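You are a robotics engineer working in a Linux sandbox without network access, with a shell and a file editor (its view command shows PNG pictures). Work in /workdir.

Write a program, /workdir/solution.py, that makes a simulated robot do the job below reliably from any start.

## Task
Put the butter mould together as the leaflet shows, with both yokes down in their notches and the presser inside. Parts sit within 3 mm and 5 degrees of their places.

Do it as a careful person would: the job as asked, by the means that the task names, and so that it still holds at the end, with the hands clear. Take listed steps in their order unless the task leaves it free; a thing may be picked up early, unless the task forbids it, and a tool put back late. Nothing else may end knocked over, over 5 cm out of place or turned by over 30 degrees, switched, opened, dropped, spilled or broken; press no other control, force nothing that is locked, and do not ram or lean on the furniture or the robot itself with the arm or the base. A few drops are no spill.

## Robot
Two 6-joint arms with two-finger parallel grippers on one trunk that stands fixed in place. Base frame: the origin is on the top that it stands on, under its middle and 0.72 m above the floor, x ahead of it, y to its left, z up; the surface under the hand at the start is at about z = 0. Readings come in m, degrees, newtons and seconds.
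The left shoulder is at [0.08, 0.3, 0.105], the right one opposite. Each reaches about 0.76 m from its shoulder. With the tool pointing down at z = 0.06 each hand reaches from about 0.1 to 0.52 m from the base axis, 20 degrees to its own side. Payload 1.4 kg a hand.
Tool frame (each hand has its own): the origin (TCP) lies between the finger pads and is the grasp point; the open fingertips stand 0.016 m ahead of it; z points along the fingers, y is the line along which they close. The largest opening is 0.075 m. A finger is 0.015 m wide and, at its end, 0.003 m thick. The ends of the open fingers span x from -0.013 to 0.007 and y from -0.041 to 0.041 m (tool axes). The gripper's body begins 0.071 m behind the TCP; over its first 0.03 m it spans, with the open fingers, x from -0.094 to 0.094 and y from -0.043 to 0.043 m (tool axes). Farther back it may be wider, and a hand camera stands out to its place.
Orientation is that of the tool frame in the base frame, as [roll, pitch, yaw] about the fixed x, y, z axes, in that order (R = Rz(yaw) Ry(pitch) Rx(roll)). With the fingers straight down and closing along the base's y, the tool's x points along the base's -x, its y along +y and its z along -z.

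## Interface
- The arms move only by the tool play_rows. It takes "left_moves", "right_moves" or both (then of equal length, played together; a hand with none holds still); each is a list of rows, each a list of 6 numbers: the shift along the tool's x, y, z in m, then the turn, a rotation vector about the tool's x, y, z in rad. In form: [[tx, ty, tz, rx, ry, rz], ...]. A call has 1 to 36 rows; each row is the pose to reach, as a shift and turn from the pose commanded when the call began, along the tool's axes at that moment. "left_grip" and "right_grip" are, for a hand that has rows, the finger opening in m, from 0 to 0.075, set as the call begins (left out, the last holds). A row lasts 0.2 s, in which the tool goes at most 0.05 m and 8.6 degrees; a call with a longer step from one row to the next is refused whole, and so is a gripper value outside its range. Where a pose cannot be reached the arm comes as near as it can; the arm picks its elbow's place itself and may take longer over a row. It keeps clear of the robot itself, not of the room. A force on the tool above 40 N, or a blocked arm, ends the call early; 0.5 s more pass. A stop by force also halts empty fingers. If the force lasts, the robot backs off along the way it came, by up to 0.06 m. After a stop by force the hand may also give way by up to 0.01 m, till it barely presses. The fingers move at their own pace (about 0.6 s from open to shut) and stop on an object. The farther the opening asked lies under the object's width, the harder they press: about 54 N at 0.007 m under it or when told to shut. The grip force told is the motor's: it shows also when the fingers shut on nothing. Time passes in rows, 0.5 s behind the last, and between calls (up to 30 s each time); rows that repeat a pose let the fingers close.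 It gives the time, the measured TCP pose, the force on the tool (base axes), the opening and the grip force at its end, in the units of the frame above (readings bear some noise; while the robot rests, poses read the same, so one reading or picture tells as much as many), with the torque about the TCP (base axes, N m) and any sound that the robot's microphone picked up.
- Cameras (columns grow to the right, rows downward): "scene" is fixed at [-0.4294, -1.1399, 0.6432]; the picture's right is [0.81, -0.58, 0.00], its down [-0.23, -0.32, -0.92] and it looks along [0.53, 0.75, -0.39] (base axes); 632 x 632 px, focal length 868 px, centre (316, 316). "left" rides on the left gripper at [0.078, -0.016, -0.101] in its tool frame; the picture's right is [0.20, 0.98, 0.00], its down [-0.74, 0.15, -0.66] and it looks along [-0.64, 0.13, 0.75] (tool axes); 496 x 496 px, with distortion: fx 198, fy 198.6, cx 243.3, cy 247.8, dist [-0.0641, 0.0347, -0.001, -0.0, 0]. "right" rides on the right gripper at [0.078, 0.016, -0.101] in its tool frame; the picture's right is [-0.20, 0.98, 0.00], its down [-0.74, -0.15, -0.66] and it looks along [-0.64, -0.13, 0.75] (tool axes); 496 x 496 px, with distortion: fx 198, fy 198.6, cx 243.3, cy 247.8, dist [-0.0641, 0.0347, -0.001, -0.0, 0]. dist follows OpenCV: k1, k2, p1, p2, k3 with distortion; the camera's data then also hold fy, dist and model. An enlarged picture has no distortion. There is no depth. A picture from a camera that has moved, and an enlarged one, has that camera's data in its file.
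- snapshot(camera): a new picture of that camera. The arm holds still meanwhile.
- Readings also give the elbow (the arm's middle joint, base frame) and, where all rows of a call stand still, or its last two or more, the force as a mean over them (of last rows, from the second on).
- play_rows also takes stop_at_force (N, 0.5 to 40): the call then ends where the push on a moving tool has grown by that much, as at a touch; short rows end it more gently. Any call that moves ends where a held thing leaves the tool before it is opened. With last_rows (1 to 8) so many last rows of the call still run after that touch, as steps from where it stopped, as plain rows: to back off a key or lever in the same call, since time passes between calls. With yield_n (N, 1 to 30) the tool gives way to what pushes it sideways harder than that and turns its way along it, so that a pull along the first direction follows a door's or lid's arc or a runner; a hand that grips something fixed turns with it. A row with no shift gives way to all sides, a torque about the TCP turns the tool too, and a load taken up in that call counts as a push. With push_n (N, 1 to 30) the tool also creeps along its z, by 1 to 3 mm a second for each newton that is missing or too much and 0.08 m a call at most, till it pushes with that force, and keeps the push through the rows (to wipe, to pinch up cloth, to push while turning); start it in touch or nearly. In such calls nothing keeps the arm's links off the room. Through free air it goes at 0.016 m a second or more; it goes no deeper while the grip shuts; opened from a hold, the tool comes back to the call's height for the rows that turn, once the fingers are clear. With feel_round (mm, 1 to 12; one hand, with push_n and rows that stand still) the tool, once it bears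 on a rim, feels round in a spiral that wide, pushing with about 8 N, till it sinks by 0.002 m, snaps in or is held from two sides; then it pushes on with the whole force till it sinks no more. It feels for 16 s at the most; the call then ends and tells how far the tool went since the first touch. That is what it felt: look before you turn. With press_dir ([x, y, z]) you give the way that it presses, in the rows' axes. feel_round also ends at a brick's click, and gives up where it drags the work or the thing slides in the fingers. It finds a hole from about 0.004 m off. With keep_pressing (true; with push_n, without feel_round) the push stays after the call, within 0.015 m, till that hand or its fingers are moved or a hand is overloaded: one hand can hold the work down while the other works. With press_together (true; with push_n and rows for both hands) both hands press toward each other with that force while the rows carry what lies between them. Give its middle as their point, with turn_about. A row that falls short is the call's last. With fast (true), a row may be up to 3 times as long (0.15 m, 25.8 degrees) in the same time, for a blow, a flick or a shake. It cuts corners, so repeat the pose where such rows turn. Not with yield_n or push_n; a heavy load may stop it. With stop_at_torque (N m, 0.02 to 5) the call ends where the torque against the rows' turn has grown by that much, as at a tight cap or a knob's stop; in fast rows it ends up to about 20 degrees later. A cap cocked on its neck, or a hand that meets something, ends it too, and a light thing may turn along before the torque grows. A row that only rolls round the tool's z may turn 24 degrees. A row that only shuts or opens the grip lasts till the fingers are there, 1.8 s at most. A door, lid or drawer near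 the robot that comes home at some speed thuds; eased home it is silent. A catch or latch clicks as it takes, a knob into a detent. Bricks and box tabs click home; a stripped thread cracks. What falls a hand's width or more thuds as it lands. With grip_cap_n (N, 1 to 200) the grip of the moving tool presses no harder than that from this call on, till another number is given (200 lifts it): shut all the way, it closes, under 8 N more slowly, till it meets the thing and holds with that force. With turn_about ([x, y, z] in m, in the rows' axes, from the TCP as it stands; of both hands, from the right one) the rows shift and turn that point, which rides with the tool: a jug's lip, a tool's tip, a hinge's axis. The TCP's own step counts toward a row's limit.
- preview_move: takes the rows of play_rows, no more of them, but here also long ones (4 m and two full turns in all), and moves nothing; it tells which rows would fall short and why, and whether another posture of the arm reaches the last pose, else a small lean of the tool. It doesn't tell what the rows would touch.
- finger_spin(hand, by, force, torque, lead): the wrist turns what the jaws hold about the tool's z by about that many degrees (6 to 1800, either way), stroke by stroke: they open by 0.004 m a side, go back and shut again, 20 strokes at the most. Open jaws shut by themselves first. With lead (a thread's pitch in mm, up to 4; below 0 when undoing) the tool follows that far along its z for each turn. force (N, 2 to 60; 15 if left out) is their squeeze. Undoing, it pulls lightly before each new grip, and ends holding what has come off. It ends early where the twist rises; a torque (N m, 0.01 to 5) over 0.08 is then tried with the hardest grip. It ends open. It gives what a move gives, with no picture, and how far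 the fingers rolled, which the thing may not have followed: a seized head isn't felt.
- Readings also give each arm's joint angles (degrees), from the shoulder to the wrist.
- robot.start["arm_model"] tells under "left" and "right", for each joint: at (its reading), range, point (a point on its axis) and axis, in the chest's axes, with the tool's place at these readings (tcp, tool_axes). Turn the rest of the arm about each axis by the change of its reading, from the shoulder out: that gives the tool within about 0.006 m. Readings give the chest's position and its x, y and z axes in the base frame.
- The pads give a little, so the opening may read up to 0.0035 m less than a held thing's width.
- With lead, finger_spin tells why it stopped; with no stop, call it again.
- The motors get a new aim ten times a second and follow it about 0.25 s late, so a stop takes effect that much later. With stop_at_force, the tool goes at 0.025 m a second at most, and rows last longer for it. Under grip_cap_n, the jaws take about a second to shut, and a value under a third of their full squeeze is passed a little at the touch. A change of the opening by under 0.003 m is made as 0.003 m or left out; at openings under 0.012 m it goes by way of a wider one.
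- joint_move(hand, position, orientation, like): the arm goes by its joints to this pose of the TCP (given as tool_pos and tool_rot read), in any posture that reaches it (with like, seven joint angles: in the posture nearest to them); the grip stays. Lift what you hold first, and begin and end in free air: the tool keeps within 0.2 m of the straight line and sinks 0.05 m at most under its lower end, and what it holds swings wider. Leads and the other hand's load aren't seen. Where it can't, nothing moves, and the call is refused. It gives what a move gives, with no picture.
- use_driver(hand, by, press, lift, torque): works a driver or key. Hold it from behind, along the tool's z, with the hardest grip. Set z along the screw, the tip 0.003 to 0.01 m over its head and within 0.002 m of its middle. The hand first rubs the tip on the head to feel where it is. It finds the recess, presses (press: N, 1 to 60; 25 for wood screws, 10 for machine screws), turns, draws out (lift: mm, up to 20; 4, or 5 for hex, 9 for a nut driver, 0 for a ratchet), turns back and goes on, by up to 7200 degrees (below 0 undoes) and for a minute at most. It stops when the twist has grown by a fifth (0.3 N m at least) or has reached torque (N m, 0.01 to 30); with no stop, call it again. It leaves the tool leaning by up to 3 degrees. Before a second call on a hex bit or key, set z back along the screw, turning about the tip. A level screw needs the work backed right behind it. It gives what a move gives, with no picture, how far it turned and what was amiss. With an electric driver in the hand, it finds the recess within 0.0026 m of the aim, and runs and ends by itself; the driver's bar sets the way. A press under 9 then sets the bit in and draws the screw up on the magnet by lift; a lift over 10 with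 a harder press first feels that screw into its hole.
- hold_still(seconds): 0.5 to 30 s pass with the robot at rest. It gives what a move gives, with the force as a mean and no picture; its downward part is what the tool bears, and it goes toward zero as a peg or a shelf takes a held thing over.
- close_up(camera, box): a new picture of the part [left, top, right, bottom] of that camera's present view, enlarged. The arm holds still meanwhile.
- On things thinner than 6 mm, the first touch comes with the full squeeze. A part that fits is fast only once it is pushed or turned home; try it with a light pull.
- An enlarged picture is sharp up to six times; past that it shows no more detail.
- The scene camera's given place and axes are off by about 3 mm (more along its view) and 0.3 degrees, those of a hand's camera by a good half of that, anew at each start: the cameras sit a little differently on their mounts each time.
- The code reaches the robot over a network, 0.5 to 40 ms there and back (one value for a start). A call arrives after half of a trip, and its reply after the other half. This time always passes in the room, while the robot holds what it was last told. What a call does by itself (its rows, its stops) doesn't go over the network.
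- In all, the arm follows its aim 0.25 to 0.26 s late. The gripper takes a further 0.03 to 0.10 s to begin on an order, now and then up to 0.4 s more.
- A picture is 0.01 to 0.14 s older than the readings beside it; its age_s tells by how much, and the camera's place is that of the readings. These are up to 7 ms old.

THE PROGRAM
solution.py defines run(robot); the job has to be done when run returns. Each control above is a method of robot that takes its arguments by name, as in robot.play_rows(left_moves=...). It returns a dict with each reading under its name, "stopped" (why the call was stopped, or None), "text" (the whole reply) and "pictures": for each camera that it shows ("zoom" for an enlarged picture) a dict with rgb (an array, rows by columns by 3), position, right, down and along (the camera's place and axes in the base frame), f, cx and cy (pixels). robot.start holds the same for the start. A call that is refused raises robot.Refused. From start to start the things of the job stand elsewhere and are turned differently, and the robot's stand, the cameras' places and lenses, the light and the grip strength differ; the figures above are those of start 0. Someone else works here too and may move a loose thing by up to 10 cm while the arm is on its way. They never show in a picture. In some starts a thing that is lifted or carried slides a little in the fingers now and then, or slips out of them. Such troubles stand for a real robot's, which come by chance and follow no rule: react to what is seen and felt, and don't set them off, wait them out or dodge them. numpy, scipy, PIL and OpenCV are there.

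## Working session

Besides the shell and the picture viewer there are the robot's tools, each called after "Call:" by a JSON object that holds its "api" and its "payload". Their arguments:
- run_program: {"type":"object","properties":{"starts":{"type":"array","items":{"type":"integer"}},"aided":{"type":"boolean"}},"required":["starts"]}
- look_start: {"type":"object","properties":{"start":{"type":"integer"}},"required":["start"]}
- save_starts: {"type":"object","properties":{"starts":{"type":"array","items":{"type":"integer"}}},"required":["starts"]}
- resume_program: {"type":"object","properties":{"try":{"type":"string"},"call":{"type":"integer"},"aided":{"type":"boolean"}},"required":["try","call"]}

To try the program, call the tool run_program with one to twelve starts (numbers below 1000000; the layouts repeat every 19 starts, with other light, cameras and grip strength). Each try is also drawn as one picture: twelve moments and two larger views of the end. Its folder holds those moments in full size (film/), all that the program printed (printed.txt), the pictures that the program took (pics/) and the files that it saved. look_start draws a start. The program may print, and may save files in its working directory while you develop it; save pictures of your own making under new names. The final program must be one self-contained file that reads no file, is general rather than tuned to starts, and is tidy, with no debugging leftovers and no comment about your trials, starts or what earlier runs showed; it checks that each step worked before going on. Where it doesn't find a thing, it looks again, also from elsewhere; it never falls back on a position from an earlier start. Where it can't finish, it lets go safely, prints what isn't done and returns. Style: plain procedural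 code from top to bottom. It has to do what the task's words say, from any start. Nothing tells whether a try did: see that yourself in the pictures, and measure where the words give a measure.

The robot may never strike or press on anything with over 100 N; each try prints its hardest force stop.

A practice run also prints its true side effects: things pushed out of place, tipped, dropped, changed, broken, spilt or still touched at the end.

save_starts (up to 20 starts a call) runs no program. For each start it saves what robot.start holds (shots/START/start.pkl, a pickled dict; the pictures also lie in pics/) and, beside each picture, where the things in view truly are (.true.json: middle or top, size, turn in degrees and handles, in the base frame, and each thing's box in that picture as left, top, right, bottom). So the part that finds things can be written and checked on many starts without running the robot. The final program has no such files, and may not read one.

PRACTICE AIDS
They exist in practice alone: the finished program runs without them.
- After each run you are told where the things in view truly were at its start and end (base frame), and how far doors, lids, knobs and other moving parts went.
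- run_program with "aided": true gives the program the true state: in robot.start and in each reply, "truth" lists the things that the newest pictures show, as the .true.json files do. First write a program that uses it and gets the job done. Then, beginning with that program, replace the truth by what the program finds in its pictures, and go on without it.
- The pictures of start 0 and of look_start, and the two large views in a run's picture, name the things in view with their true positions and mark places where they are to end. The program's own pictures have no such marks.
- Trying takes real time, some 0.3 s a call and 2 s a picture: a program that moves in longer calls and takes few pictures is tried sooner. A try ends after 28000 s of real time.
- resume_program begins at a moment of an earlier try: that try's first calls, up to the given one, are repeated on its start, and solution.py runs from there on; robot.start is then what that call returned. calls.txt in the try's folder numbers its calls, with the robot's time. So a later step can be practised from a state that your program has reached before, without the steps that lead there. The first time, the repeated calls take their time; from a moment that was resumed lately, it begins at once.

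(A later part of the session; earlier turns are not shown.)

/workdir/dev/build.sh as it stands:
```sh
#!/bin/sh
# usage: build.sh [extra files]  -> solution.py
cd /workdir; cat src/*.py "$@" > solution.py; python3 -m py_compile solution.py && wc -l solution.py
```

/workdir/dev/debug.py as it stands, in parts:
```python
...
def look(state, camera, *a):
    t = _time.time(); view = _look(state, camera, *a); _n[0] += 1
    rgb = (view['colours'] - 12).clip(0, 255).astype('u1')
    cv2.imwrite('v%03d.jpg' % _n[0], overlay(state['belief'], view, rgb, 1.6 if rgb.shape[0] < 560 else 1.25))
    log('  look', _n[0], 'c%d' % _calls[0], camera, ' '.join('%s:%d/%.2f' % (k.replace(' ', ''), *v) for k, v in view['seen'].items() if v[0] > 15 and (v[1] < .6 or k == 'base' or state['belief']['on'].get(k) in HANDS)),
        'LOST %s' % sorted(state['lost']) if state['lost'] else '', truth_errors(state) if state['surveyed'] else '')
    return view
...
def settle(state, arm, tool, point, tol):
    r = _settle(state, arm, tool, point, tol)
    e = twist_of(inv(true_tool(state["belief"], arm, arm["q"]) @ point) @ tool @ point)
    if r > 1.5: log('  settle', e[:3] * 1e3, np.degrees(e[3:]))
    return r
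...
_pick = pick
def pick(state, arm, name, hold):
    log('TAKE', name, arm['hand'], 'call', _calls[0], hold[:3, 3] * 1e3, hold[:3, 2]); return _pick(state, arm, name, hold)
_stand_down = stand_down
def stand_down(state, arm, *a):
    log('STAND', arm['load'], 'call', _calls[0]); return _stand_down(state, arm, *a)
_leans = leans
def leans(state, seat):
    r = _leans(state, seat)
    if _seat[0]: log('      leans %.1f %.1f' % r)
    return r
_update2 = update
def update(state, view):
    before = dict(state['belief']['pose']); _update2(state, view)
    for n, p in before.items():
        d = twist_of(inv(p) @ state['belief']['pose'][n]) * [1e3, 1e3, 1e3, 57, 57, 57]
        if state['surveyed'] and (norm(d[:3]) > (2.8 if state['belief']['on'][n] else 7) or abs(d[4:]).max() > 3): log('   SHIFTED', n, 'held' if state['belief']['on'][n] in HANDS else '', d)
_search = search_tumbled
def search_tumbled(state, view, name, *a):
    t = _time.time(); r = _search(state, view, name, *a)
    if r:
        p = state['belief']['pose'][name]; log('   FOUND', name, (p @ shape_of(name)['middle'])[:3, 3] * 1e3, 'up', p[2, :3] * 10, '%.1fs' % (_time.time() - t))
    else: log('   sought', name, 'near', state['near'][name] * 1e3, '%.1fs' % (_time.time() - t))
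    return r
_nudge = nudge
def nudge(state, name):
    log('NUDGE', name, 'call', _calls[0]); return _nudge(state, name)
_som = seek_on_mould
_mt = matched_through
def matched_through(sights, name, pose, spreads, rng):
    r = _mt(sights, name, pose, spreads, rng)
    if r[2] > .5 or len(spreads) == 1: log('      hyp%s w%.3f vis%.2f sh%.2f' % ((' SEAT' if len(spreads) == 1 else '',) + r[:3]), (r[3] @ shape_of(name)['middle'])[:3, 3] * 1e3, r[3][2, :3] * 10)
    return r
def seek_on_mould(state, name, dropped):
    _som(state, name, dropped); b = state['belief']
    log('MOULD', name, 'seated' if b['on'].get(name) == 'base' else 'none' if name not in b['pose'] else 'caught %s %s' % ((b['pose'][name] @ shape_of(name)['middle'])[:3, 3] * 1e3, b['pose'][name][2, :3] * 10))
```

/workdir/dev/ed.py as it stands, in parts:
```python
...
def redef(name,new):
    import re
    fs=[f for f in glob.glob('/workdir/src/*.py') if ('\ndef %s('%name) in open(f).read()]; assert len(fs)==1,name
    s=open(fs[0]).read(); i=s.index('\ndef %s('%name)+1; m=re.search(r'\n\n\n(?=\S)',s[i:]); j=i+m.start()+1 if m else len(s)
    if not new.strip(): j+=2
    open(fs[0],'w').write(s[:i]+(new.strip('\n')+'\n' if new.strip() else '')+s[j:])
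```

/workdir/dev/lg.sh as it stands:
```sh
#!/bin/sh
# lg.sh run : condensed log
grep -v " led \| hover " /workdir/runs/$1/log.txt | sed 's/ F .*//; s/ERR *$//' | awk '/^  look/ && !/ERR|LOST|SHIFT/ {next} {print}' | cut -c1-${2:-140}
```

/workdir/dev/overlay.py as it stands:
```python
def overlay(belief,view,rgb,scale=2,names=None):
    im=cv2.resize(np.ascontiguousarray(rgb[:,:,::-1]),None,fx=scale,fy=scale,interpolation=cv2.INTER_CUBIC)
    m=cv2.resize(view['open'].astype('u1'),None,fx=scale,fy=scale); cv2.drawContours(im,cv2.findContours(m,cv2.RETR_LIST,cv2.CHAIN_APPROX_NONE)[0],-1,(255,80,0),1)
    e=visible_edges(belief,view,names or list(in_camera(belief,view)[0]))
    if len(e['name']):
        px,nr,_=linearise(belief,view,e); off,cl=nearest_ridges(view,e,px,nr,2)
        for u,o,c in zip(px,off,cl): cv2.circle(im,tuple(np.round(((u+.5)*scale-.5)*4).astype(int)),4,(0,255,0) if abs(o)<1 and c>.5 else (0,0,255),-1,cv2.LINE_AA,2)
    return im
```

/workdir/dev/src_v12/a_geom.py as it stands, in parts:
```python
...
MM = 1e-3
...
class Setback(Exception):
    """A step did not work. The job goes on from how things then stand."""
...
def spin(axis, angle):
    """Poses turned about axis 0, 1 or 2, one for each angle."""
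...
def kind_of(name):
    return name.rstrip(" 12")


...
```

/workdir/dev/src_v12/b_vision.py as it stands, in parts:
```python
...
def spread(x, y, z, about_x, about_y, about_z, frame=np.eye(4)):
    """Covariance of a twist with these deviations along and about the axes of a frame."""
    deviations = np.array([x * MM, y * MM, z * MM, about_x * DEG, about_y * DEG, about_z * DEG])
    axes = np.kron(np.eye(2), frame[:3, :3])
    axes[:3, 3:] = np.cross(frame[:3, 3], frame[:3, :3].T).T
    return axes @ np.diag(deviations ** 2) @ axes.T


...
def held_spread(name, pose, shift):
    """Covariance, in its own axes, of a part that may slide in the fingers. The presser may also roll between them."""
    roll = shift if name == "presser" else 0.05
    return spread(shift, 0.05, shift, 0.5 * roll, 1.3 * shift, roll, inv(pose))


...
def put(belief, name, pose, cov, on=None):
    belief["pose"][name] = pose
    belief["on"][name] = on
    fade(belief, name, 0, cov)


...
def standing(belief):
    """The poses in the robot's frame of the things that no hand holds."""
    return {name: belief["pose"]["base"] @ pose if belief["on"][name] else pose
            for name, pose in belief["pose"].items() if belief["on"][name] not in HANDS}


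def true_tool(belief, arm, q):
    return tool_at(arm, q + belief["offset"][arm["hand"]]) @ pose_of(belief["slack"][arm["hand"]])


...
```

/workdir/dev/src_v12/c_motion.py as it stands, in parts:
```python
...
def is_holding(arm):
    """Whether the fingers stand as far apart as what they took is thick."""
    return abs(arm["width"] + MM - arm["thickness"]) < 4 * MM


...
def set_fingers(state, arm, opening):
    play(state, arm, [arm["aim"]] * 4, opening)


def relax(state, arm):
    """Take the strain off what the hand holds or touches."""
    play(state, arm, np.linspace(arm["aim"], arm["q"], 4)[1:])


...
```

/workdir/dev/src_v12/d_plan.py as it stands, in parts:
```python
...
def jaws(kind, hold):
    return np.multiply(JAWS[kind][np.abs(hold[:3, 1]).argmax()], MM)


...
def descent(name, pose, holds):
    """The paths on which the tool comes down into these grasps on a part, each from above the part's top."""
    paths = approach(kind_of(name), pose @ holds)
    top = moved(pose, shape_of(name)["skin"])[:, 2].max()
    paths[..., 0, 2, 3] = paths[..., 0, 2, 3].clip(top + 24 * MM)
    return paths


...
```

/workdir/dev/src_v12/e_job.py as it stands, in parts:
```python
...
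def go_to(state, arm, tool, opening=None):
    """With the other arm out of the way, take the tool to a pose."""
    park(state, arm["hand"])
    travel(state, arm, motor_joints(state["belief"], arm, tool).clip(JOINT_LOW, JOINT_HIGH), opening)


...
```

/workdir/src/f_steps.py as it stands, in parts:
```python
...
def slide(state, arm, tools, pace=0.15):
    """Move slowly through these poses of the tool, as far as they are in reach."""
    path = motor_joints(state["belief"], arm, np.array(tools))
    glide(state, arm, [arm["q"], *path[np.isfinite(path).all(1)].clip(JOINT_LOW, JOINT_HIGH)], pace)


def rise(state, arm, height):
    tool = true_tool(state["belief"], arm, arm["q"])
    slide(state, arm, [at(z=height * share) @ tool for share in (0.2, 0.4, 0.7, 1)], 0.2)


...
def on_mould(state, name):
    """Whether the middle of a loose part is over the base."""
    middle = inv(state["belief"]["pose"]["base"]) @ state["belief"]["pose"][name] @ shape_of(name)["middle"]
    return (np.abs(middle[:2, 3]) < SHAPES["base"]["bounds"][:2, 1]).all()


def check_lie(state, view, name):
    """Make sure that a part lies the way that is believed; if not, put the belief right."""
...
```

```bash
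cd /workdir && cat src/c_motion.py; sed -n 140,254p src/d_plan.py; sed -n 340,402p src/d_plan.py
```

```text
# ------------------------------------------------------------------ motion
# An arm's "q" is what its joints read and its "aim" what they are told. A
# joint only moves once its aim leads it by its friction's worth.

FRICTION = np.array([0.38, 1.4, 0.85, 0.62, 0.75, 0.6]) * DEG
STIFFNESS = np.array([80, 80, 80, 10, 10, 10])


def tool_reading(reply, hand):
    return at(*np.divide(reply[hand + "_tool_pos"], MM)) @ turn(*reply[hand + "_tool_rot"])


def take_readings(arm, reply):
    arm["q"] = joints_for(arm, tool_reading(reply, arm["hand"]))
    arm["width"] = reply[arm["hand"] + "_grip_width"]


def new_arm(start, hand):
    foot = np.array(start["arm_model"][hand]["point"][0]) * [1, 1, 0] + start["chest position"]
    arm = {"hand": hand, "foot": at(*foot / MM), "load": None,
           "lag": {1: FRICTION.copy(), -1: FRICTION.copy()},
           "mount": inv(tool_reading(start, hand)) @ camera_pose(start["pictures"][hand])}
    take_readings(arm, start)
    arm["pictured"] = arm["q"]
    return arm


def anchor(state, arm):
    """Aim the arm at the pose that it has, so that its aim is known."""
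    arm["aim"] = arm["q"].clip(JOINT_LOW, JOINT_HIGH)
    tool = tool_at(arm, arm["aim"])
    angles = Rotation.from_matrix(tool[:3, :3]).as_euler("xyz", degrees=True)
    take_readings(arm, state["robot"].joint_move(hand=arm["hand"], position=tool[:3, 3].tolist(),
                                                 orientation=angles.tolist()))


def stepped(arm, path, pace):
    """A path of joint angles after its first, in steps no longer than this share of a row's limit."""
    steps = []
    for a, b in zip(path[:-1], path[1:]):
        tools = tool_at(arm, np.linspace(a, b, 9))
        twists = 8 * twist_of(inv(tools[:-1]) @ tools[1:])
        rows = max(norm(twists[:, :3], axis=1).max() / 0.047, norm(twists[:, 3:], axis=1).max() / (8 * DEG))
        steps += list(np.linspace(a, b, int(rows / pace) + 2)[1:])
    return np.array(steps)


def is_holding(arm):
    """Whether the fingers stand as far apart as what they took is thick."""
    return abs(arm["width"] + MM - arm["thickness"]) < 4 * MM


def held_pose(state, arm):
    """Where the part in the hand is, in the robot's frame."""
    return true_tool(state["belief"], arm, arm["q"]) @ state["belief"]["pose"][arm["load"]]


def play(state, arm, aims, opening=None):
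    """Send the aim through these joint angles, a row each."""
    hand = arm["hand"]
    aims = stepped(arm, [arm["aim"], *np.clip(aims, JOINT_LOW, JOINT_HIGH)], 1)
    grip = {} if opening is None else {hand + "_grip": float(opening)}
    for first in range(0, len(aims), 36):
        part = aims[first:first + 36]
        rows = twist_of(inv(tool_at(arm, arm["aim"])) @ tool_at(arm, part))
        reply = state["robot"].play_rows(**{hand + "_moves": rows.tolist()}, **grip)
        arm["aim"] = part[-1]
        take_readings(arm, reply)
        if reply["stopped"] or "short" in reply["text"]:
            # A stop changes the aim of the idle arm too.
            for each in state["arms"].values():
                take_readings(each, reply)
                anchor(state, each)
        name = arm["load"]
        if name and not is_holding(arm):
            state["dropped"][name] = held_pose(state, arm)
            state["near"][name] = held_pose(state, arm)[:3, 3]
            forget(state["belief"], name)
            state["lost"].add(name)
            arm["load"] = None
            raise Setback(f"{name} has left the fingers")
        if reply["stopped"]:
            raise Setback(f"the {hand} arm was stopped: {reply['stopped']}")


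def leading(arm, path):
    """The aims that take the joints along a path in spite of their friction."""
    way = (np.diff([arm["q"], *path], axis=0) / (0.04 * DEG)).clip(-1, 1)
    return path + way * np.where(way > 0, arm["lag"][1], arm["lag"][-1])


def glide(state, arm, path, pace, opening=None):
    """Move through free air along a path of joint angles, and learn how far the joints trail their aim."""
    path = stepped(arm, [arm["q"], *path], pace)
    aims = leading(arm, path)
    play(state, arm, [*aims, aims[-1]], opening)
    stretch = path[-1] - path[max(len(path) - 4, 0)]
    for way, lag in arm["lag"].items():
        moving = (way * stretch > 1.2 * DEG) & (way * (aims[-1] - path[-1]) > 0)
        lag += 0.3 * moving * ((way * (arm["aim"] - arm["q"])).clip(0, 2.2 * FRICTION) - lag)


def settle(state, arm, tool, point, tolerance):
    """Bring the tool to a pose by small moves of the joints that are worth it.

    The tolerance holds for a frame that is fixed to the tool. Gives the error that is left there, in tolerances.
    """
    tolerance = np.array(tolerance) * ([MM] * 3 + [DEG] * 3)
    for moves_left in range(4, -1, -1):
        error = twist_of(inv(true_tool(state["belief"], arm, arm["q"]) @ point) @ tool @ point) / tolerance
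        if np.abs(error).max() < 1 or not moves_left:
            break
        slope = jacobian(arm, arm["q"], point) / tolerance[:, None]
        scatter = (norm(slope, axis=0) * 0.22 * FRICTION) ** 2
        room = JOINT_LOW - arm["q"], JOINT_HIGH - arm["q"]
        options = []
        for moving in itertools.product((0, 1), repeat=6):
            change = (np.linalg.lstsq(slope * moving, error, rcond=None)[0] * moving).clip(*room)
            options.append((norm(slope @ change - error) ** 2 + scatter @ moving, tuple(change)))
        change = np.array(min(options)[1])
        if not change.any():
            break
        aim = leading(arm, [arm["q"] + change])[0]
        play(state, arm, [*np.linspace(arm["aim"], aim, 4)[1:], aim])
    return np.abs(error).max()


def set_fingers(state, arm, opening):
    play(state, arm, [arm["aim"]] * 4, opening)


def relax(state, arm):
    """Take the strain off what the hand holds or touches."""
    play(state, arm, np.linspace(arm["aim"], arm["q"], 4)[1:])


def pressing(arm, q, point):
    """How far the joints have to be led for each newton that a point fixed to the tool presses down."""
    return -(tool_at(arm, q) @ point)[2, :3] @ jacobian(arm, q, point)[:3] / STIFFNESS


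def frame_around(state, camera, spot):
    """The part of a camera's picture that shows the surroundings of a spot, or else all of it."""
    lens, arm = state["lenses"][camera], state["arms"].get(camera)
    size = np.array(lens["rgb"].shape[1::-1])
    if spot is not None:
        pose = true_tool(state["belief"], arm, arm["q"]) @ arm["mount"] if arm else camera_pose(lens)
        x, y, depth = moved(inv(pose), spot[None])[0]
        half = min(0.16 * lens["f"] / max(depth, 0.01), size.min() / 2)
        middle = (np.array([x, y]) * lens["f"] / max(depth, 0.01) + [lens["cx"], lens["cy"]]).clip(half, size - half)
        return [int(v) for v in (*middle - half, *middle + half)]
    return [0, 0, int(size[0]), int(size[1])]


def look(state, camera, spot=None):
    """Take a picture into the belief, allowing for what may have changed since the last one."""
    belief = state["belief"]
    picture = state["robot"].close_up(camera=camera, box=frame_around(state, camera, spot))["pictures"]["zoom"]
    for hand, arm in state["arms"].items():
        kept = np.exp(-0.05 - norm(arm["q"] - arm["pictured"]) / (60 * DEG))
        belief["slack"][hand] *= kept
        fade(belief, (hand, "slack"), kept, SLACK)
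        arm["pictured"] = arm["q"]
    for name, pose in belief["pose"].items():
        if belief["on"][name] in HANDS:
            widen(belief, name, held_spread(name, pose, 0.2))
        elif name in seated(state, "side"):
            widen(belief, name, spread(0, 0, 0, 0.3, 0, 0))
        elif belief["on"][name] is None and name not in FIXED:
            widen(belief, name, lying_spread(pose, 0.3, 0.2))
    view = make_view(belief, camera, picture, state["arms"])
    update(state, view)
    # In the mould the presser's plate lies in shadow, so its knob has to show that it is there.
    if seated(state, "presser") and tone_share(state["belief"], view, "presser", KNOB) > 0.75:
        view["confirms"].add("presser")
    loose = [name for name in THINGS if state["belief"]["on"].get(name) is None]
    state["lost"] = (state["lost"] | view["denies"] & set(loose) - set(FIXED)) - view["confirms"]
    for name, pose in standing(state["belief"]).items():
        if name not in state["lost"]:
            state["near"][name] = (pose @ shape_of(name)["middle"])[:3, 3]
    for name in loose:
        search = search_tumbled if state["surveyed"] and name != "base" else search_upright
        if name in state["lost"] and camera in state["trusted"] and search(state, view, name):
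            state["lost"].remove(name)
            state["near"][name] = (state["belief"]["pose"][name] @ shape_of(name)["middle"])[:3, 3]
    return view
          "yoke": [(turn(x=a), (x, 0, 30)) for a in (90, -90) for x in (18, -10)] + [(turn(x=180), (20, 0, 0))],
          "presser": [(turn(y=102) @ turn(z=90), (0, 0, 81)), (turn(y=118.5), (0, 0, 81))]}


def jaws(kind, hold):
    return np.multiply(JAWS[kind][np.abs(hold[:3, 1]).argmax()], MM)


def grasps(kind):
    """Poses of the tool in a part's frame that keep the rest of the hand off it, and what each costs."""
    spins = range(0, 360, 20) if kind == "presser" else (0, 180)
    pinches = list(itertools.product({"side": (0, -25, 25), "end": (0, -7, 7)}.get(kind, [0]), range(-40, 41, 8)))
    if kind == "end":
        pinches += [(16 * way, tilt * way) for way in BOTH for tilt in (45, 55, 70, 90)]
    poses, costs = [], []
    for about, (shift, tilt) in itertools.product(spins, pinches):
        tip = 16 * np.cos(tilt * DEG) + 4 * abs(np.sin(tilt * DEG))
        height = {"side": 52, "end": 54, "yoke": 28 + tip, "presser": 75}[kind]
        poses.append(at(shift, 0, height) @ turn(y=180 + tilt, z=about))
        costs.append(0.5 * (shift != 0))
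    tilts = (0, 12, 24, 31, 38) if kind == "side" else (-30, -15, 0, 12, 24, 31, 38)
    on_fallen = itertools.product(FALLEN[kind], (0, 180), (0, 180), tilts, (2, 4.5))
    for (rotation, point), way, about, tilt, gap in on_fallen:
        # The back of a finger slopes, and needs room where it comes down upright beside an edge.
        tips = at(3 * (about > 0 and tilt == 0), 0, gap + 8 * abs(np.sin(tilt * DEG))) @ turn(y=180 + tilt)
        poses.append(turn(z=way) @ inv(laid(kind, rotation, point)) @ tips @ turn(z=about) @ at(1, 0, -16))
        costs.append(gap)
    poses, hull, balls = np.array(poses), SHAPES[kind]["hull"], LINK_BALLS[3]
    beyond = np.abs(moved(poses, balls[:, :3])[:, :, None] - hull.mean(2)) - np.ptp(hull, axis=2) / 2
    clear = (norm(beyond.clip(0), axis=3).min(2) - balls[:, 3]).min(1) > 8 * MM
    return poses[clear], np.array(costs)[clear]


def slant_costs(stance, holds, limit=75):
    """What the hand's slant costs in each of these grasps on a part that stands like this on the bench."""
    tools, balls = stance @ holds, LINK_BALLS[3]
    slant = np.arccos(-tools[:, 2, 2].clip(-1, 1)) / DEG
    bottom = (moved(tools, balls[:, :3])[..., 2] - balls[:, 3]).min(1)
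    return np.where((slant < limit) & (bottom > 5 * MM), (slant / 35) ** 2, np.inf)


def reach_cost(state, arm, tools):
    """For paths of tool poses: their joint readings and a cost that grows toward the limits of reach."""
    q = motor_joints(state["belief"], arm, tools)
    spare = np.nan_to_num(np.minimum(q - JOINT_LOW, JOINT_HIGH - q), nan=-1).min((-1, -2)) / DEG
    stretch = np.nan_to_num((55 - q[..., 2].min(-1) / DEG).clip(0) / 15)
    return q, np.where(spare > 0.7, 3 / spare.clip(1) + 2 * (3 - spare).clip(0) + stretch ** 2, np.inf)


def path_cost(state, arm, tools, openings, but=()):
    """The cost of reach and of narrow gaps for paths of tool poses; infinite where one cannot be taken."""
    q, cost = reach_cost(state, arm, tools)
    for i in np.flatnonzero(np.isfinite(cost)):
        gap = clearance(state, arm, q[i], np.resize(openings, len(q))[i], but=but).min() / MM
        cost[i] += 4 / max(gap, 1.5) + 4 * max(1.5 - gap, 0) if gap > -3 else np.inf
    return cost


def approach(kind, poses):
    """Paths that come down on these poses, or lead off them, at right angles to their y."""
    up = [0, 0, 1] - poses[..., :3, 1] * poses[..., 2, 1, None]
    paths = np.repeat(poses[..., None, :, :], 4, -3)
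    paths[..., :3, 3] += RISE[kind] * MM * np.c_[[1, 0.66, 0.33, 0]] * up[..., None, :]
    return paths


def descent(name, pose, holds):
    """The paths on which the tool comes down into these grasps on a part, each from above the part's top."""
    paths = approach(kind_of(name), pose @ holds)
    top = moved(pose, shape_of(name)["skin"])[:, 2].max()
    paths[..., 0, 2, 3] = paths[..., 0, 2, 3].clip(top + 24 * MM)
    return paths


def taking_cost(state, arm, name, pose, holds):
    """For each grasp, the cost of coming down on a part at this pose."""
    cost = np.where((pose @ holds)[:, 2, 2] < -0.3, 0, np.inf)
    usable = np.isfinite(cost)
    if usable.any():
        openings = [jaws(kind_of(name), hold)[1] for hold in holds[usable]]
        cost[usable] = path_cost(state, arm, descent(name, pose, holds[usable]), openings, [name])
    return cost


# -------------------------------------------------------------- ways to fit
# The fits are closer than the arm is exact. So each part comes in askew and
# off to one side, and is then drawn against what it has to lie along. A way has
# a point of the part, the mirrorings that it allows, and that point's steps
# from its place: x, y, z, turns about x, y, z, newtons pressed down, and rows.

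EITHER_END = [(1, 1), (-1, 1)]
ANY_CORNER = list(itertools.product(BOTH, BOTH))
WAYS = {
    # A lower corner dips into the groove and is drawn to the groove's wall and end.
    "side": ((92, 6, 0), ANY_CORNER, [
        (-5, -4, 22, -6, 2.5, 0, 0, 0), (-5, -4, 11, -6, 2.5, 0, 0, 4), (-5, -4, 8, -6, 2.5, 0, 2, 3),
        (-4, 9, 7, -6, 2.5, 0, 2, 6), (-2, 7, 4, -1, 2.5, 0, 1.5, 5), (13, 2, 4, 0, 2, 0, 0.5, 7),
        (11, 1, 2, 0, 0, 0, 2, 4)]),
    # One edge enters its housing askew and is the hinge for the other; the sides give way and close on it.
    "end": ((33.4, -5, 0), EITHER_END, [
        (-4, 5, 88, 0, 0, 45, 0, 0), (-4, 5, 63, 0, 0, 45, 0, 6), (1.5, 5, 63, 0, 0, 45, 0, 3),
        (1.5, 2.5, 63, 0, 0, 30, 0, 4), (1.5, -0.5, 63, 0, 0, 20, 0, 3), (1.5, -3, 63, 0, 0, 3, 0, 6),
        (0, -3, 61, 0, 0, 2, 0, 3), (0, -2, 58, 0, 0, -3, 0, 7), (0, 0, 54, 0, 0, 0, 0, 4)]),
    # One leg hooks behind a side, the other follows, and the bar, tipped, slides along the sides into the notches.
    "yoke": ((42.5, 0, 0), ANY_CORNER, [
        (6, -9, 43, -18, 11, 0, 0, 0), (6, -9, 22, -18, 11, 0, 0, 6), (-2.5, -9, 22, -18, 11, 0, 0, 4),
        (-1.5, -13, 18, -18, 0, 0, 0, 6), (0, -14, 6, -18, 0, 0, 2, 6), (0, 2, 2, -18, 0, 0, 2, 10),
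        (0, 5, 1.5, -2, 0, 0, 3, 12)]),
    # A corner dips into the mould and is drawn into the mould's corner.
    "presser": ((54, 29, 0), ANY_CORNER, [
        (-6, -6, 80, -9, 5, 0, 0, 0), (-6, -6, 61, -9, 5, 0, 1, 6), (3, 3, 60, -9, 5, 0, 1, 4),
        (2, 2, 54, 0, 0, 0, 1, 6), (0, 0, 44, 0, 0, 0, 0, 3)]),
}


    return best


def onward_costs(state, name):
    """For each hand, the cost of fitting a part with each of its kind's grasps."""
    holds, own = grasps(kind_of(name))
    costs = {hand: own + fitting_costs(state, arm, name, holds, 11)[1].min(0) for hand, arm in state["arms"].items()}
    if not np.isfinite(list(costs.values())).any():
        raise Setback(f"no grasp gets {name} to its place")
    return costs


def choose_grasp(state, names):
    """The arm, part and grasp to go on with, if any: to fit the part at once, or else to stand it nearer."""
    belief, kind = state["belief"], kind_of(names[0])
    holds, own = grasps(kind)
    onward = {name: onward_costs(state, name) for name in names}
    # An end is the same upside down.
    flips = [np.eye(4), at(z=75) @ turn(x=180)] if kind == "end" else [np.eye(4)]
    taking, options = {}, []
    for name, hand, flip in itertools.product(names, HANDS, range(len(flips))):
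        cost = taking_cost(state, state["arms"][hand], name, belief["pose"][name] @ flips[flip], holds)
        taking[name, hand, flip] = cost + [state["tried"].count((name, hand, index)) for index in range(len(holds))]
        cost = taking[name, hand, flip] + onward[name][hand]
        options.append((cost.min(), name, hand, flip, cost.argmin()))
    if min(options)[0] > 6:
        for (name, hand, flip), cost in taking.items():
            cost, index, _ = best_spot(state, state["arms"][hand], name, holds, cost + own, onward[name])
            options.append((cost + 3, name, hand, flip, index or 0))
    cost, name, hand, flip, index = min(options)
    if not np.isfinite(cost):
        return None
    if flip:
        put(belief, name, belief["pose"][name] @ flips[flip], spread(3, 3, 3, 3, 3, 3, SHAPES[kind]["middle"]))
    state["tried"].append((name, hand, index))
    return state["arms"][hand], name, holds[index]


# The fingertips' path in a push: how far past the part's rear, and how high.
PUSH = [(-20, 70), (-20, 35), (-20, 0), (5, 0), (30, 0), (55, 0), (45, 70)]


def choose_push(state, name):
    """The arm and the path of its shut fingers that best push a part into the open, and within easy reach."""
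    rng = state["rng"]
    points = moved(state["belief"]["pose"][name], shape_of(name)["faces"][0])
    best = np.inf, None, None
    for arm, point in itertools.product(state["arms"].values(), rng.choice(points, 600)):
        frame = at(*point[:2] / MM, max(point[2] / MM - 6, 3)) @ spin(2, rng.uniform(0, 2 * np.pi))
        along, aside, _ = moved(inv(frame), points).T / MM
        rear = along[np.abs(aside) < 12].min()
        hand = turn(z=rng.uniform(0, 360)) @ turn(y=180 + rng.normal() * 25) @ at(z=-16)
        tools = frame @ [at(rear + x, 0, z) for x, z in PUSH] @ hand
        shifted = points[::4] + np.multiply.outer([0, 12, 30, 55], frame[:3, 0])[:, None] * MM
        room = distances(state, obstacles(state, arm, [name]), shifted).min(1) / MM
        if room.min() > min(room[0] - 1, 10):
            off_reach = abs(norm((shifted[-1].mean(0) - arm["foot"][:3, 3])[:2]) / MM - 300)
            cost = abs(aside.mean()) / 10 + off_reach / 40 - min(room[-1], 50) / 8
            if cost < best[0]:
                cost += path_cost(state, arm, tools[None, :3], 0)[0]
                cost += path_cost(state, arm, tools[None, 3:], 0, [name])[0]
                best = min(best, (cost, arm, tools), key=lambda option: option[0])
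    return best[1:]
```

```bash
cd /workdir && cat dev/x_resume.py dev/resume_from; sed -n 8,40p src/b_vision.py; sed -n 128,140p src/d_plan.py; ls runs/063_start6030/st*.pkl runs/063_start6034/st*.pkl | xargs -n1 basename | tr '\n' ' '; cat dev/ed.py
```

```text
def run(robot):
    state = undump(robot, '/workdir/runs/' + open('/workdir/dev/resume_from').read().strip() + '.pkl'); state['setbacks'] = 0
    for a in state['arms'].values(): log('resume offset', (tool_at(a, a['q']) - tool_reading(robot.start, a['hand']))[:3, 3] * 1e3)
    print('done' if work(state) else 'NOT DONE')
026_start42/st294
CAMERAS = HANDS + ("scene",)
SLOT = {key: np.arange(6) + 6 * i for i, key in enumerate(
    [(camera, part) for camera in CAMERAS for part in ("offset", "slack")] + list(THINGS))}


def spread(x, y, z, about_x, about_y, about_z, frame=np.eye(4)):
    """Covariance of a twist with these deviations along and about the axes of a frame."""
    deviations = np.array([x * MM, y * MM, z * MM, about_x * DEG, about_y * DEG, about_z * DEG])
    axes = np.kron(np.eye(2), frame[:3, :3])
    axes[:3, 3:] = np.cross(frame[:3, 3], frame[:3, :3].T).T
    return axes @ np.diag(deviations ** 2) @ axes.T


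def lying_spread(pose, shift, yaw):
    """Covariance, in its own axes, of a thing that may shift and turn on the bench."""
    level = np.eye(4)
    level[:3, :3] = pose[:3, :3].T
    return spread(shift, shift, 0.02 * shift, 0.02 * yaw, 0.02 * yaw, yaw, level)


def held_spread(name, pose, shift):
    """Covariance, in its own axes, of a part that may slide in the fingers. The presser may also roll between them."""
    roll = shift if name == "presser" else 0.05
    return spread(shift, 0.05, shift, 0.5 * roll, 1.3 * shift, roll, inv(pose))


def seated_spread(name):
    """Covariance, in its own axes, of a part with the play that it has in its place."""
    return spread(0.3, 0.3, 0.2, 2.5 if kind_of(name) == "side" else 0.4, 0.1, 0.2)


SLACK = spread(2, 2, 2, 0.35, 0.35, 0.35)

# ------------------------------------------------------------------ grasps
# For each of a part's axes along which the fingers can close: its thickness there,
# and the opening that they come and go with. A side that lies flat is too wide for
# them, and is taken by the horn beside a notch.

JAWS = {"side": {0: (6.5, 14.5), 1: (12, 30)}, "end": {0: (66.8, 75), 1: (10, 28)},
        "yoke": {1: (14, 30), 2: (16, 32)}, "presser": {0: (28, 44), 1: (28, 44)}}
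RISE = {"side": 60, "end": 60, "yoke": 40, "presser": 52}
HIGHEST_GRASP = {"side": 81, "end": 81, "yoke": 51, "presser": 94}
# How a fallen part lies, with what is to come up pointing along x, and the point over which the fingertips end.
FALLEN = {"side": [(turn(y=90) @ turn(z=90), (88.75 * s, 0, 75.7)) for s in BOTH],
          "end": [(turn(y=90) @ turn(z=90), (0, 0, z)) for z in (52, 34)],
          "yoke": [(turn(x=a), (x, 0, 30)) for a in (90, -90) for x in (18, -10)] + [(turn(x=180), (20, 0, 0))],
st002.pkl st032.pkl st050.pkl st060.pkl st081.pkl st091.pkl st118.pkl st128.pkl st160.pkl st162.pkl st172.pkl st193.pkl st207.pkl st226.pkl st236.pkl st240.pkl st244.pkl st248.pkl st252.pkl st256.pkl st260.pkl st264.pkl st268.pkl st272.pkl st276.pkl st280.pkl st283.pkl st287.pkl st290.pkl st294.pkl st298.pkl st302.pkl st306.pkl st310.pkl st313.pkl st002.pkl st027.pkl st047.pkl st058.pkl st070.pkl st083.pkl st103.pkl st113.pkl st136.pkl st145.pkl st158.pkl st166.pkl st171.pkl st175.pkl st180.pkl st186.pkl st192.pkl st196.pkl st201.pkl st205.pkl st210.pkl st214.pkl st220.pkl st224.pkl st229.pkl st233.pkl st237.pkl st241.pkl st247.pkl st251.pkl st257.pkl st261.pkl import glob
def sub(a,b):
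    fs=[f for f in glob.glob('/workdir/src/*.py') if a in open(f).read()]
    assert len(fs)==1,(len(fs),a[:80]); s=open(fs[0]).read(); assert s.count(a)==1,(s.count(a),a[:80]); open(fs[0],'w').write(s.replace(a,b))
def redef(name,new):
    import re
    fs=[f for f in glob.glob('/workdir/src/*.py') if ('\ndef %s('%name) in open(f).read()]; assert len(fs)==1,name
    s=open(fs[0]).read(); i=s.index('\ndef %s('%name)+1; m=re.search(r'\n\n\n(?=\S)',s[i:]); j=i+m.start()+1 if m else len(s)
    if not new.strip(): j+=2
    open(fs[0],'w').write(s[:i]+(new.strip('\n')+'\n' if new.strip() else '')+s[j:])
```

```bash
cd /workdir && rm -rf dev/src_v13 && cp -r src dev/src_v13 && python - <<'EOF'
import sys; sys.path.insert(0,'dev')
from ed import *
redef('expect', '''
def watch(state, camera, names, spot=None):
    """Look, and make sure that none of these things turns up elsewhere."""
    before = standing(state["belief"])
    view = look(state, camera, spot)
    now = standing(state["belief"])
    for name in set(names) & set(now):
        if norm((now[name] - before[name])[:3, 3]) > 20 * MM:
            raise Setback(f"{name} has been moved")
    return view


def expect(state, arm, names):
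    """Look with the hand's camera, if need be also with the scene's, and make sure that these things are seen."""
    view = watch(state, arm["hand"], names)
    unseen = set(names) - view["confirms"]
    if unseen:
        unseen -= watch(state, "scene", names, true_tool(state["belief"], arm, arm["q"])[:3, 3])["confirms"]
    if unseen:
        raise Setback(f"{min(unseen)} is not seen where it should be")
    return view
''')
redef('pick', '''
def pick(state, arm, name, hold):
    """Take a part in this grasp and lift it."""
    arm["thickness"], arm["opening"] = jaws(kind_of(name), hold)
    # Caught on the mould, wood on wood, a part may show from some sides only. Then the fingers have to tell.
    by_feel = on_mould(state, name) and state["setbacks"] > 1

    def tools():
        return descent(name, state["belief"]["pose"][name], hold)

    def glance():
        return watch(state, arm["hand"], [name]) if by_feel else expect(state, arm, [name])

    up = inv(tools()[-1])[:3, 2]
    upright = spin(1, np.arctan2(up[0], up[2]))

    go_to(state, arm, tools()[0], arm["opening"])
    view = glance()
    if not on_mould(state, name):
        check_lie(state, view, name)
    settle(state, arm, tools()[0], upright, (2, 2, 6, 1, 2, 1))
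    if arm["opening"] - arm["thickness"] < 12 * MM:
        slide(state, arm, tools()[1:3])
        glance()
        settle(state, arm, tools()[2], upright, (1, 0.8, 2, 1, 2, 1))
        slide(state, arm, tools()[3:], 0.08)
    else:
        slide(state, arm, tools()[1:])
    if name in watch(state, arm["hand"], [name])["denies"] and not by_feel:
        raise Setback(f"{name} is not between the fingers")
    settle(state, arm, tools()[-1], upright, (2, 0.8, 1.5, 0.7, 1.5, 0.7))
    relax(state, arm)
    set_fingers(state, arm, 0)
    if not is_holding(arm):
        set_fingers(state, arm, arm["opening"])
        state["lost"].add(name)
        raise Setback(f"the fingers did not close on {name}")
    pose = inv(true_tool(state["belief"], arm, arm["q"])) @ state["belief"]["pose"][name]
    doubt = spread(0, 1.5, 0, 0.6, 0, 0.6, inv(pose)) + held_spread(name, pose, 5 if by_feel else 1.2)
    put(state["belief"], name, pose, doubt, arm["hand"])
    state["lost"].discard(name)
    arm["load"], arm["tried"] = name, []
    rise(state, arm, 40)
    expect(state, arm, [name])
''')
EOF
sed -i "s/state\['setbacks'\] = 0/state['setbacks'] = 2/" dev/x_resume.py
echo 063_start6030/st236 > dev/resume_from; dev/build.sh dev/debug.py dev/x_resume.py; sed -n 234,238p runs/063_start6030/calls.txt | cut -c1-150
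```

```text
2423 solution.py
234 453.6 s close_up
235 460.5 s play_rows
236 460.6 s close_up
237 473.8 s play_rows
238 481.7 s play_rows
```

Call:
{"api": "resume_program", "payload": {"try": "063_start6030", "call": 236, "aided": true}}

```text
start 6030: the program ran to its end; ended at 604 s after 73 calls; force stops 0; side effects: none; picture: runs/064_start6030/film.png
truly, at the start (base frame, m): carved mould base middle [0.25, -0.216, 0.011], turned 164.0 degrees; mould side middle [0.295, 0.018, 0.046], turned 0.0 degrees; mould end middle [0.275, -0.434, 0.046], turned -90.0 degrees; mould yoke middle [0.346, 0.202, 0.019], turned -80.0 degrees; mould side middle [0.295, -0.038, 0.046], turned 0.0 degrees; mould end middle [0.275, -0.486, 0.046], turned -90.0 degrees; mould yoke middle [0.392, -0.097, 0.019], turned 74.0 degrees; butter presser middle [0.329, -0.575, 0.05], turned -160.0 degrees; cream crock middle [0.635, 0.25, 0.075], turned -90.0 degrees; leaflet middle [0.571, -0.348, 0.133], turned -88.0 degrees
truly, at the end (base frame, m): carved mould base middle [0.258, -0.219, 0.011], turned 164.0 degrees; mould side middle [0.248, -0.255, 0.05], turned 164.0 degrees; mould end middle [0.315, -0.237, 0.05], turned -16.0 degrees; mould yoke middle [0.182, -0.198, 0.076], turned 164.0 degrees; mould side middle [0.268, -0.185, 0.05], turned -16.0 degrees; mould end middle [0.2, -0.204, 0.05], turned -16.0 degrees; mould yoke middle [0.332, -0.241, 0.076], turned 164.0 degrees; butter presser middle [0.258, -0.22, 0.072], turned -16.0 degrees
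[38] Setback: presser has been moved
[73] done
```

```bash
cd /workdir && dev/lg.sh 064_start6030 170 | head -50; echo 063_start6034/st166 > dev/resume_from
```

```text
resume offset [ 0.3 -0.4 -0.7]
resume offset [-0.   0.1 -0.1]
TAKE yoke 2 left call 0 [ 0.   0.  42.8] [ 0.6  0.  -0.8]
   sought yoke 2 near [ 186.3 -191.    82.1] 2.9s
  look 1 c3 left base:172/0.85 yoke2:119/0.37 LOST ['yoke 2'] 
   sought yoke 2 near [ 186.3 -191.    82.1] 3.0s
  look 2 c6 left base:210/0.63 end1:46/0.59 yoke2:118/0.48 LOST ['yoke 2'] 
   SHIFTED yoke 2 held [ 1.1  0.5  7.  -0.  -1.1 -0. ]
  look 3 c11 left base:124/0.67 yoke2:66/0.70   ERR yoke2[ 3  0 -4] yoke2-tilt22/18
 fit yoke 2 call 13 left (1, -1) hold [ 0.1 -1.5 37. ]
  look 4 c15 left base:78/0.96 yoke2:66/0.79   ERR yoke2[ 3 -1 -6] yoke2-tilt25/21
   SHIFTED yoke 2 held [-0.5  0.2  8.9  0.5 -5.8 -0.2]
  look 5 c16 scene base:155/0.83 yoke2:91/0.79   ERR yoke2[ 0 -1  3]
   SHIFTED yoke 2 held [ 0.8 -0.2 -3.4  0.  -1.   0. ]
      end [-1.  -1.4 -0.4] [0.4 0.4 0.1]
  base moved [1.5 0.4] -0.2 q [-72.  37.  66.  50.  20.  30.]
TAKE presser right call 35 [ 0.  0. 75.] [-0.  -0.3 -1. ]
   FOUND presser [ 269.4 -591.6   46. ] up [-0.  0. 10.] 2.2s
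>>> [38] Setback: presser has been moved
TAKE presser right call 38 [ 0.  0. 75.] [-0.  -0.1 -1. ]
  look 15 c48 right presser:108/1.00   ERR presser[-2  1 -3]
 fit presser call 50 right (-1, -1) hold [-1.5  1.4 74.7]
  look 16 c53 right base:164/0.50 end1:19/0.58 presser:99/0.81   ERR presser[-1  0 -2]
  look 17 c54 scene base:257/0.89 side2:156/0.58 end2:46/0.35 presser:94/0.74   ERR presser[-1 -1 -3]
  look 18 c57 right base:167/0.44 presser:103/0.83   ERR presser[-1 -1 -3]
  look 19 c64 right base:170/0.72 presser:19/0.63   ERR presser[-1 -1 -4]
  look 20 c65 scene base:251/0.77 end2:46/0.54   ERR presser[-1 -1 -4]
      end [-1.1 -0.6 -0.2] [ 0.2  0.2 -0.4]
  base moved [ 0.1 -0.7] -0.1 q [ 25. -11. 120.  66.  -5. -39.]
  look 21 c69 right base:164/0.66 presser:38/0.55   ERR presser[ 0  1 -4]
  look 22 c70 scene base:251/0.84 end2:46/0.50   ERR presser[ 0  1 -4]
  look 23 c72 right base:41/1.00 end2:47/0.38 yoke2:26/0.31 presser:55/0.47   ERR presser[ 0  1 -4]
>>> [73] done
```

Call:
{"api": "resume_program", "payload": {"try": "063_start6034", "call": 166, "aided": true}}

```text
start 6034: the program ran to its end; ended at 629 s after 172 calls; force stops 0; side effects: none; picture: runs/065_start6034/film.png
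truly, at the start (base frame, m): carved mould base middle [0.429, -0.135, 0.011], turned 175.0 degrees; mould side middle [0.345, 0.168, 0.046], turned 0.0 degrees; mould end middle [0.325, -0.284, 0.046], turned -90.0 degrees; mould yoke middle [0.359, 0.266, 0.019], turned 176.0 degrees; mould side middle [0.345, 0.112, 0.046], turned 0.0 degrees; mould end middle [0.325, -0.336, 0.046], turned -90.0 degrees; mould yoke middle [0.21, -0.036, 0.019], turned 84.0 degrees; butter presser middle [0.243, -0.546, 0.05], turned -10.0 degrees; cream crock middle [0.685, 0.4, 0.075], turned -90.0 degrees; leaflet middle [0.678, -0.115, 0.133], turned -93.0 degrees; butter crock middle [0.695, -0.56, 0.045], turned -90.0 degrees
truly, at the end (base frame, m): carved mould base middle [0.43, -0.131, 0.011], turned 177.0 degrees; mould side middle [0.428, -0.167, 0.05], turned 177.0 degrees; mould end middle [0.49, -0.134, 0.05], turned -3.0 degrees; mould yoke middle [0.507, -0.135, 0.076], turned -3.0 degrees; mould side middle [0.431, -0.095, 0.05], turned -3.0 degrees; mould end middle [0.37, -0.128, 0.05], turned -3.0 degrees; mould yoke middle [0.352, -0.127, 0.076], turned 177.0 degrees; butter presser middle [0.429, -0.132, 0.072], turned 177.0 degrees
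[172] done
```

```bash
cd /workdir && dev/lg.sh 065_start6034 170 | head -70; cat runs/065_start6034/printed.txt
```

```text
resume offset [ 0.5 -0.3  0.4]
resume offset [ 0.2  0.1 -0. ]
TAKE end 1 right call 0 [ 0.  0. 54.] [ 0.3  0.  -1. ]
  look 1 c2 right base:160/0.69 end2:29/0.14 end1:72/0.57   ERR end1-tilt0/11
   sought end 1 near [ 456.2 -132.6   60. ] 1.6s
  look 2 c5 right base:140/0.81 side2:114/0.45 end2:58/0.43 end1:54/0.44 LOST ['end 1'] 
  look 3 c12 right base:158/0.71 side2:143/0.17 end2:50/0.56 end1:48/0.71   ERR end1[ 5 -1  2] side2[ 1 -3 -1] side2-tilt6/0
 fit end 1 call 14 right (-1, 1) hold [ 0.8 -1.3 53.3]
  look 4 c16 right base:160/0.90 side2:155/0.13 end1:56/0.70   ERR end1[ 4 -1  2] end1-tilt6/1 side2[ 1 -3 -1] side2-tilt6/0
   SHIFTED end 1 held [-5.1 -0.5 -3.8 -0.1  5.2 -0.3]
  look 5 c17 scene base:269/0.64 side2:206/0.17 end2:47/0.32 end1:53/0.85   ERR end1[ 2 -2 -4] side2[ 0 -3 -1] side2-tilt6/0
  look 6 c22 right base:149/0.89 side2:122/0.16 end2:37/0.27 end1:56/0.75   ERR end1[ 3 -2 -2] side2[ 0 -3 -1] side2-tilt6/0
  look 7 c26 right base:184/0.97 end1:34/0.74   ERR end1[ 2 -2 -3] side2-tilt6/5
  look 8 c27 scene base:229/0.77 end2:53/0.25 end1:27/0.67   ERR end1[ 2 -3 -3] side2-tilt6/5
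      leans 5.2 0.1
  look 9 c29 right base:175/0.96 end1:39/0.85   ERR side1-tilt3/3 end1[ 3 -1 -4] side2-tilt5/5
  look 10 c30 scene base:216/0.74 end2:55/0.31 end1:31/0.39   ERR side1-tilt3/3 end1[ 3 -3 -4] side2-tilt5/4
      leans 4.4 2.8
  look 11 c32 right base:175/0.95 end1:40/0.85   ERR side1-tilt2/2 end1[ 3 -2 -4] side2-tilt4/4
  look 12 c33 scene base:216/0.74 end2:53/0.23 end1:32/0.47   ERR side1-tilt3/3 end1[ 3 -2 -4] side2-tilt4/4
      leans 3.6 2.5
  look 13 c35 right base:144/0.92 end1:38/0.76   ERR side1-tilt3/3 end1[ 3 -2 -4]
  look 14 c36 scene base:252/0.77 end2:42/0.50 end1:20/0.75   ERR side1-tilt3/3 end1[ 1 -2 -3]
      leans -0.3 3.2
  look 15 c38 right base:170/0.98 end1:41/0.80   ERR end1[ 1 -2 -2]
  look 16 c39 scene base:250/0.70 side2:147/0.51 end2:46/0.35 end1:26/0.73   ERR end1[ 0 -2 -2]
      leans 0.4 -0.0
  look 17 c41 right base:146/1.00 end1:23/0.83   ERR end1[ 1 -2 -3]
  look 18 c42 scene base:274/0.68 end2:46/0.35   ERR end1[ 1 -1 -3]
      leans 0.3 -0.2
  look 19 c46 right base:139/0.99   ERR end1[ 1  0 -3]
  look 20 c47 scene base:281/0.69 end2:46/0.59   ERR end1[ 1 -1 -3]
      end [ 0.4  1.3 -2.3] [-0.4  0.4  0.2]
  base moved [-0.4  3.6] 1.8 q [ 19.  39.  63.  67. -21. -69.]
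  look 21 c51 right base:175/0.87 end1:64/0.48 LOST ['end 1'] 
TAKE yoke 1 right call 52 [ 0.   0.  44.4] [ 0.1  0.  -1. ]
  look 23 c54 right base:107/0.32 LOST ['base'] 
  look 25 c64 right base:16/0.94 yoke1:69/0.88   ERR yoke1-tilt3/0
 fit yoke 1 call 66 right (1, 1) hold [-0.6 -1.3 45.7]
  look 26 c68 right base:284/0.85 yoke1:67/0.87   ERR yoke1[ 0 -1 -3]
  look 27 c69 scene base:66/0.83   ERR yoke1[-1  1 -3]
      end [-0.   0.  -1.4] [0.4 0.3 0.2]
  base moved [ 0.5 -2.2] -1.1 q [ 34.  14.  92.  67.  -8. -55.]
TAKE yoke 2 left call 81 [ 0.  0. 44.] [ 0.  0. -1.]
  look 34 c93 left yoke2:68/0.84   ERR yoke2[ 0 -3 -1]
STAND yoke 2 call 95
  look 35 c98 left yoke2:68/0.85   ERR yoke2[0 3 1]
TAKE yoke 2 right call 108 [ 0.   0.  44.2] [-0.4  0.  -0.9]
 fit yoke 2 call 121 right (1, -1) hold [ 0.6 -1.4 45.5]
      end [ 1.  -0.5  2.3] [ 0.   0.4 -0.2]
  base moved [-0.3 -0.1] -0.2 q [  8.  38.  65.  71. -23. 100.]
TAKE presser right call 137 [ 0.  0. 75.] [-0.  -0.3 -1. ]
  look 49 c149 right presser:123/1.00   ERR presser[ 0 -2 -4]
 fit presser call 151 right (-1, -1) hold [-1.3  1.2 75.6]
  look 50 c154 right base:139/0.82 presser:109/0.92   ERR presser[ 0  0 -5]
  look 51 c155 scene base:252/0.63 end2:46/0.50 presser:75/0.56   ERR presser[-1  0 -5]
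  look 52 c163 right base:169/0.84 side2:79/0.60 presser:29/0.14   ERR presser[-1 -1 -5]
  look 53 c164 scene base:215/0.67 side1:84/0.59 side2:80/0.39 end2:46/0.35   ERR presser[-1 -1 -5]
      end [ 0.2  0.1 -0.7] [-0.1 -0.1 -0.2]
  base moved [ 0.  -0.2] -0.1 q [ 24.  24.  80.  63. -14. -54.]
  look 54 c168 right base:145/0.74   ERR presser[ 1  1 -5]
  look 55 c169 scene base:236/0.60 side1:99/0.55 side2:86/0.44 end2:47/0.51 yoke2:24/0.25   ERR presser[ 1  1 -5]
  look 56 c171 right base:228/0.61 side2:144/0.59 end2:46/0.30   ERR presser[ 1  1 -5]
>>> [172] done
[172] done
```

```bash
cd /workdir && dev/build.sh dev/debug.py dev/x_fitdrops.py
```

```text
2457 solution.py
```

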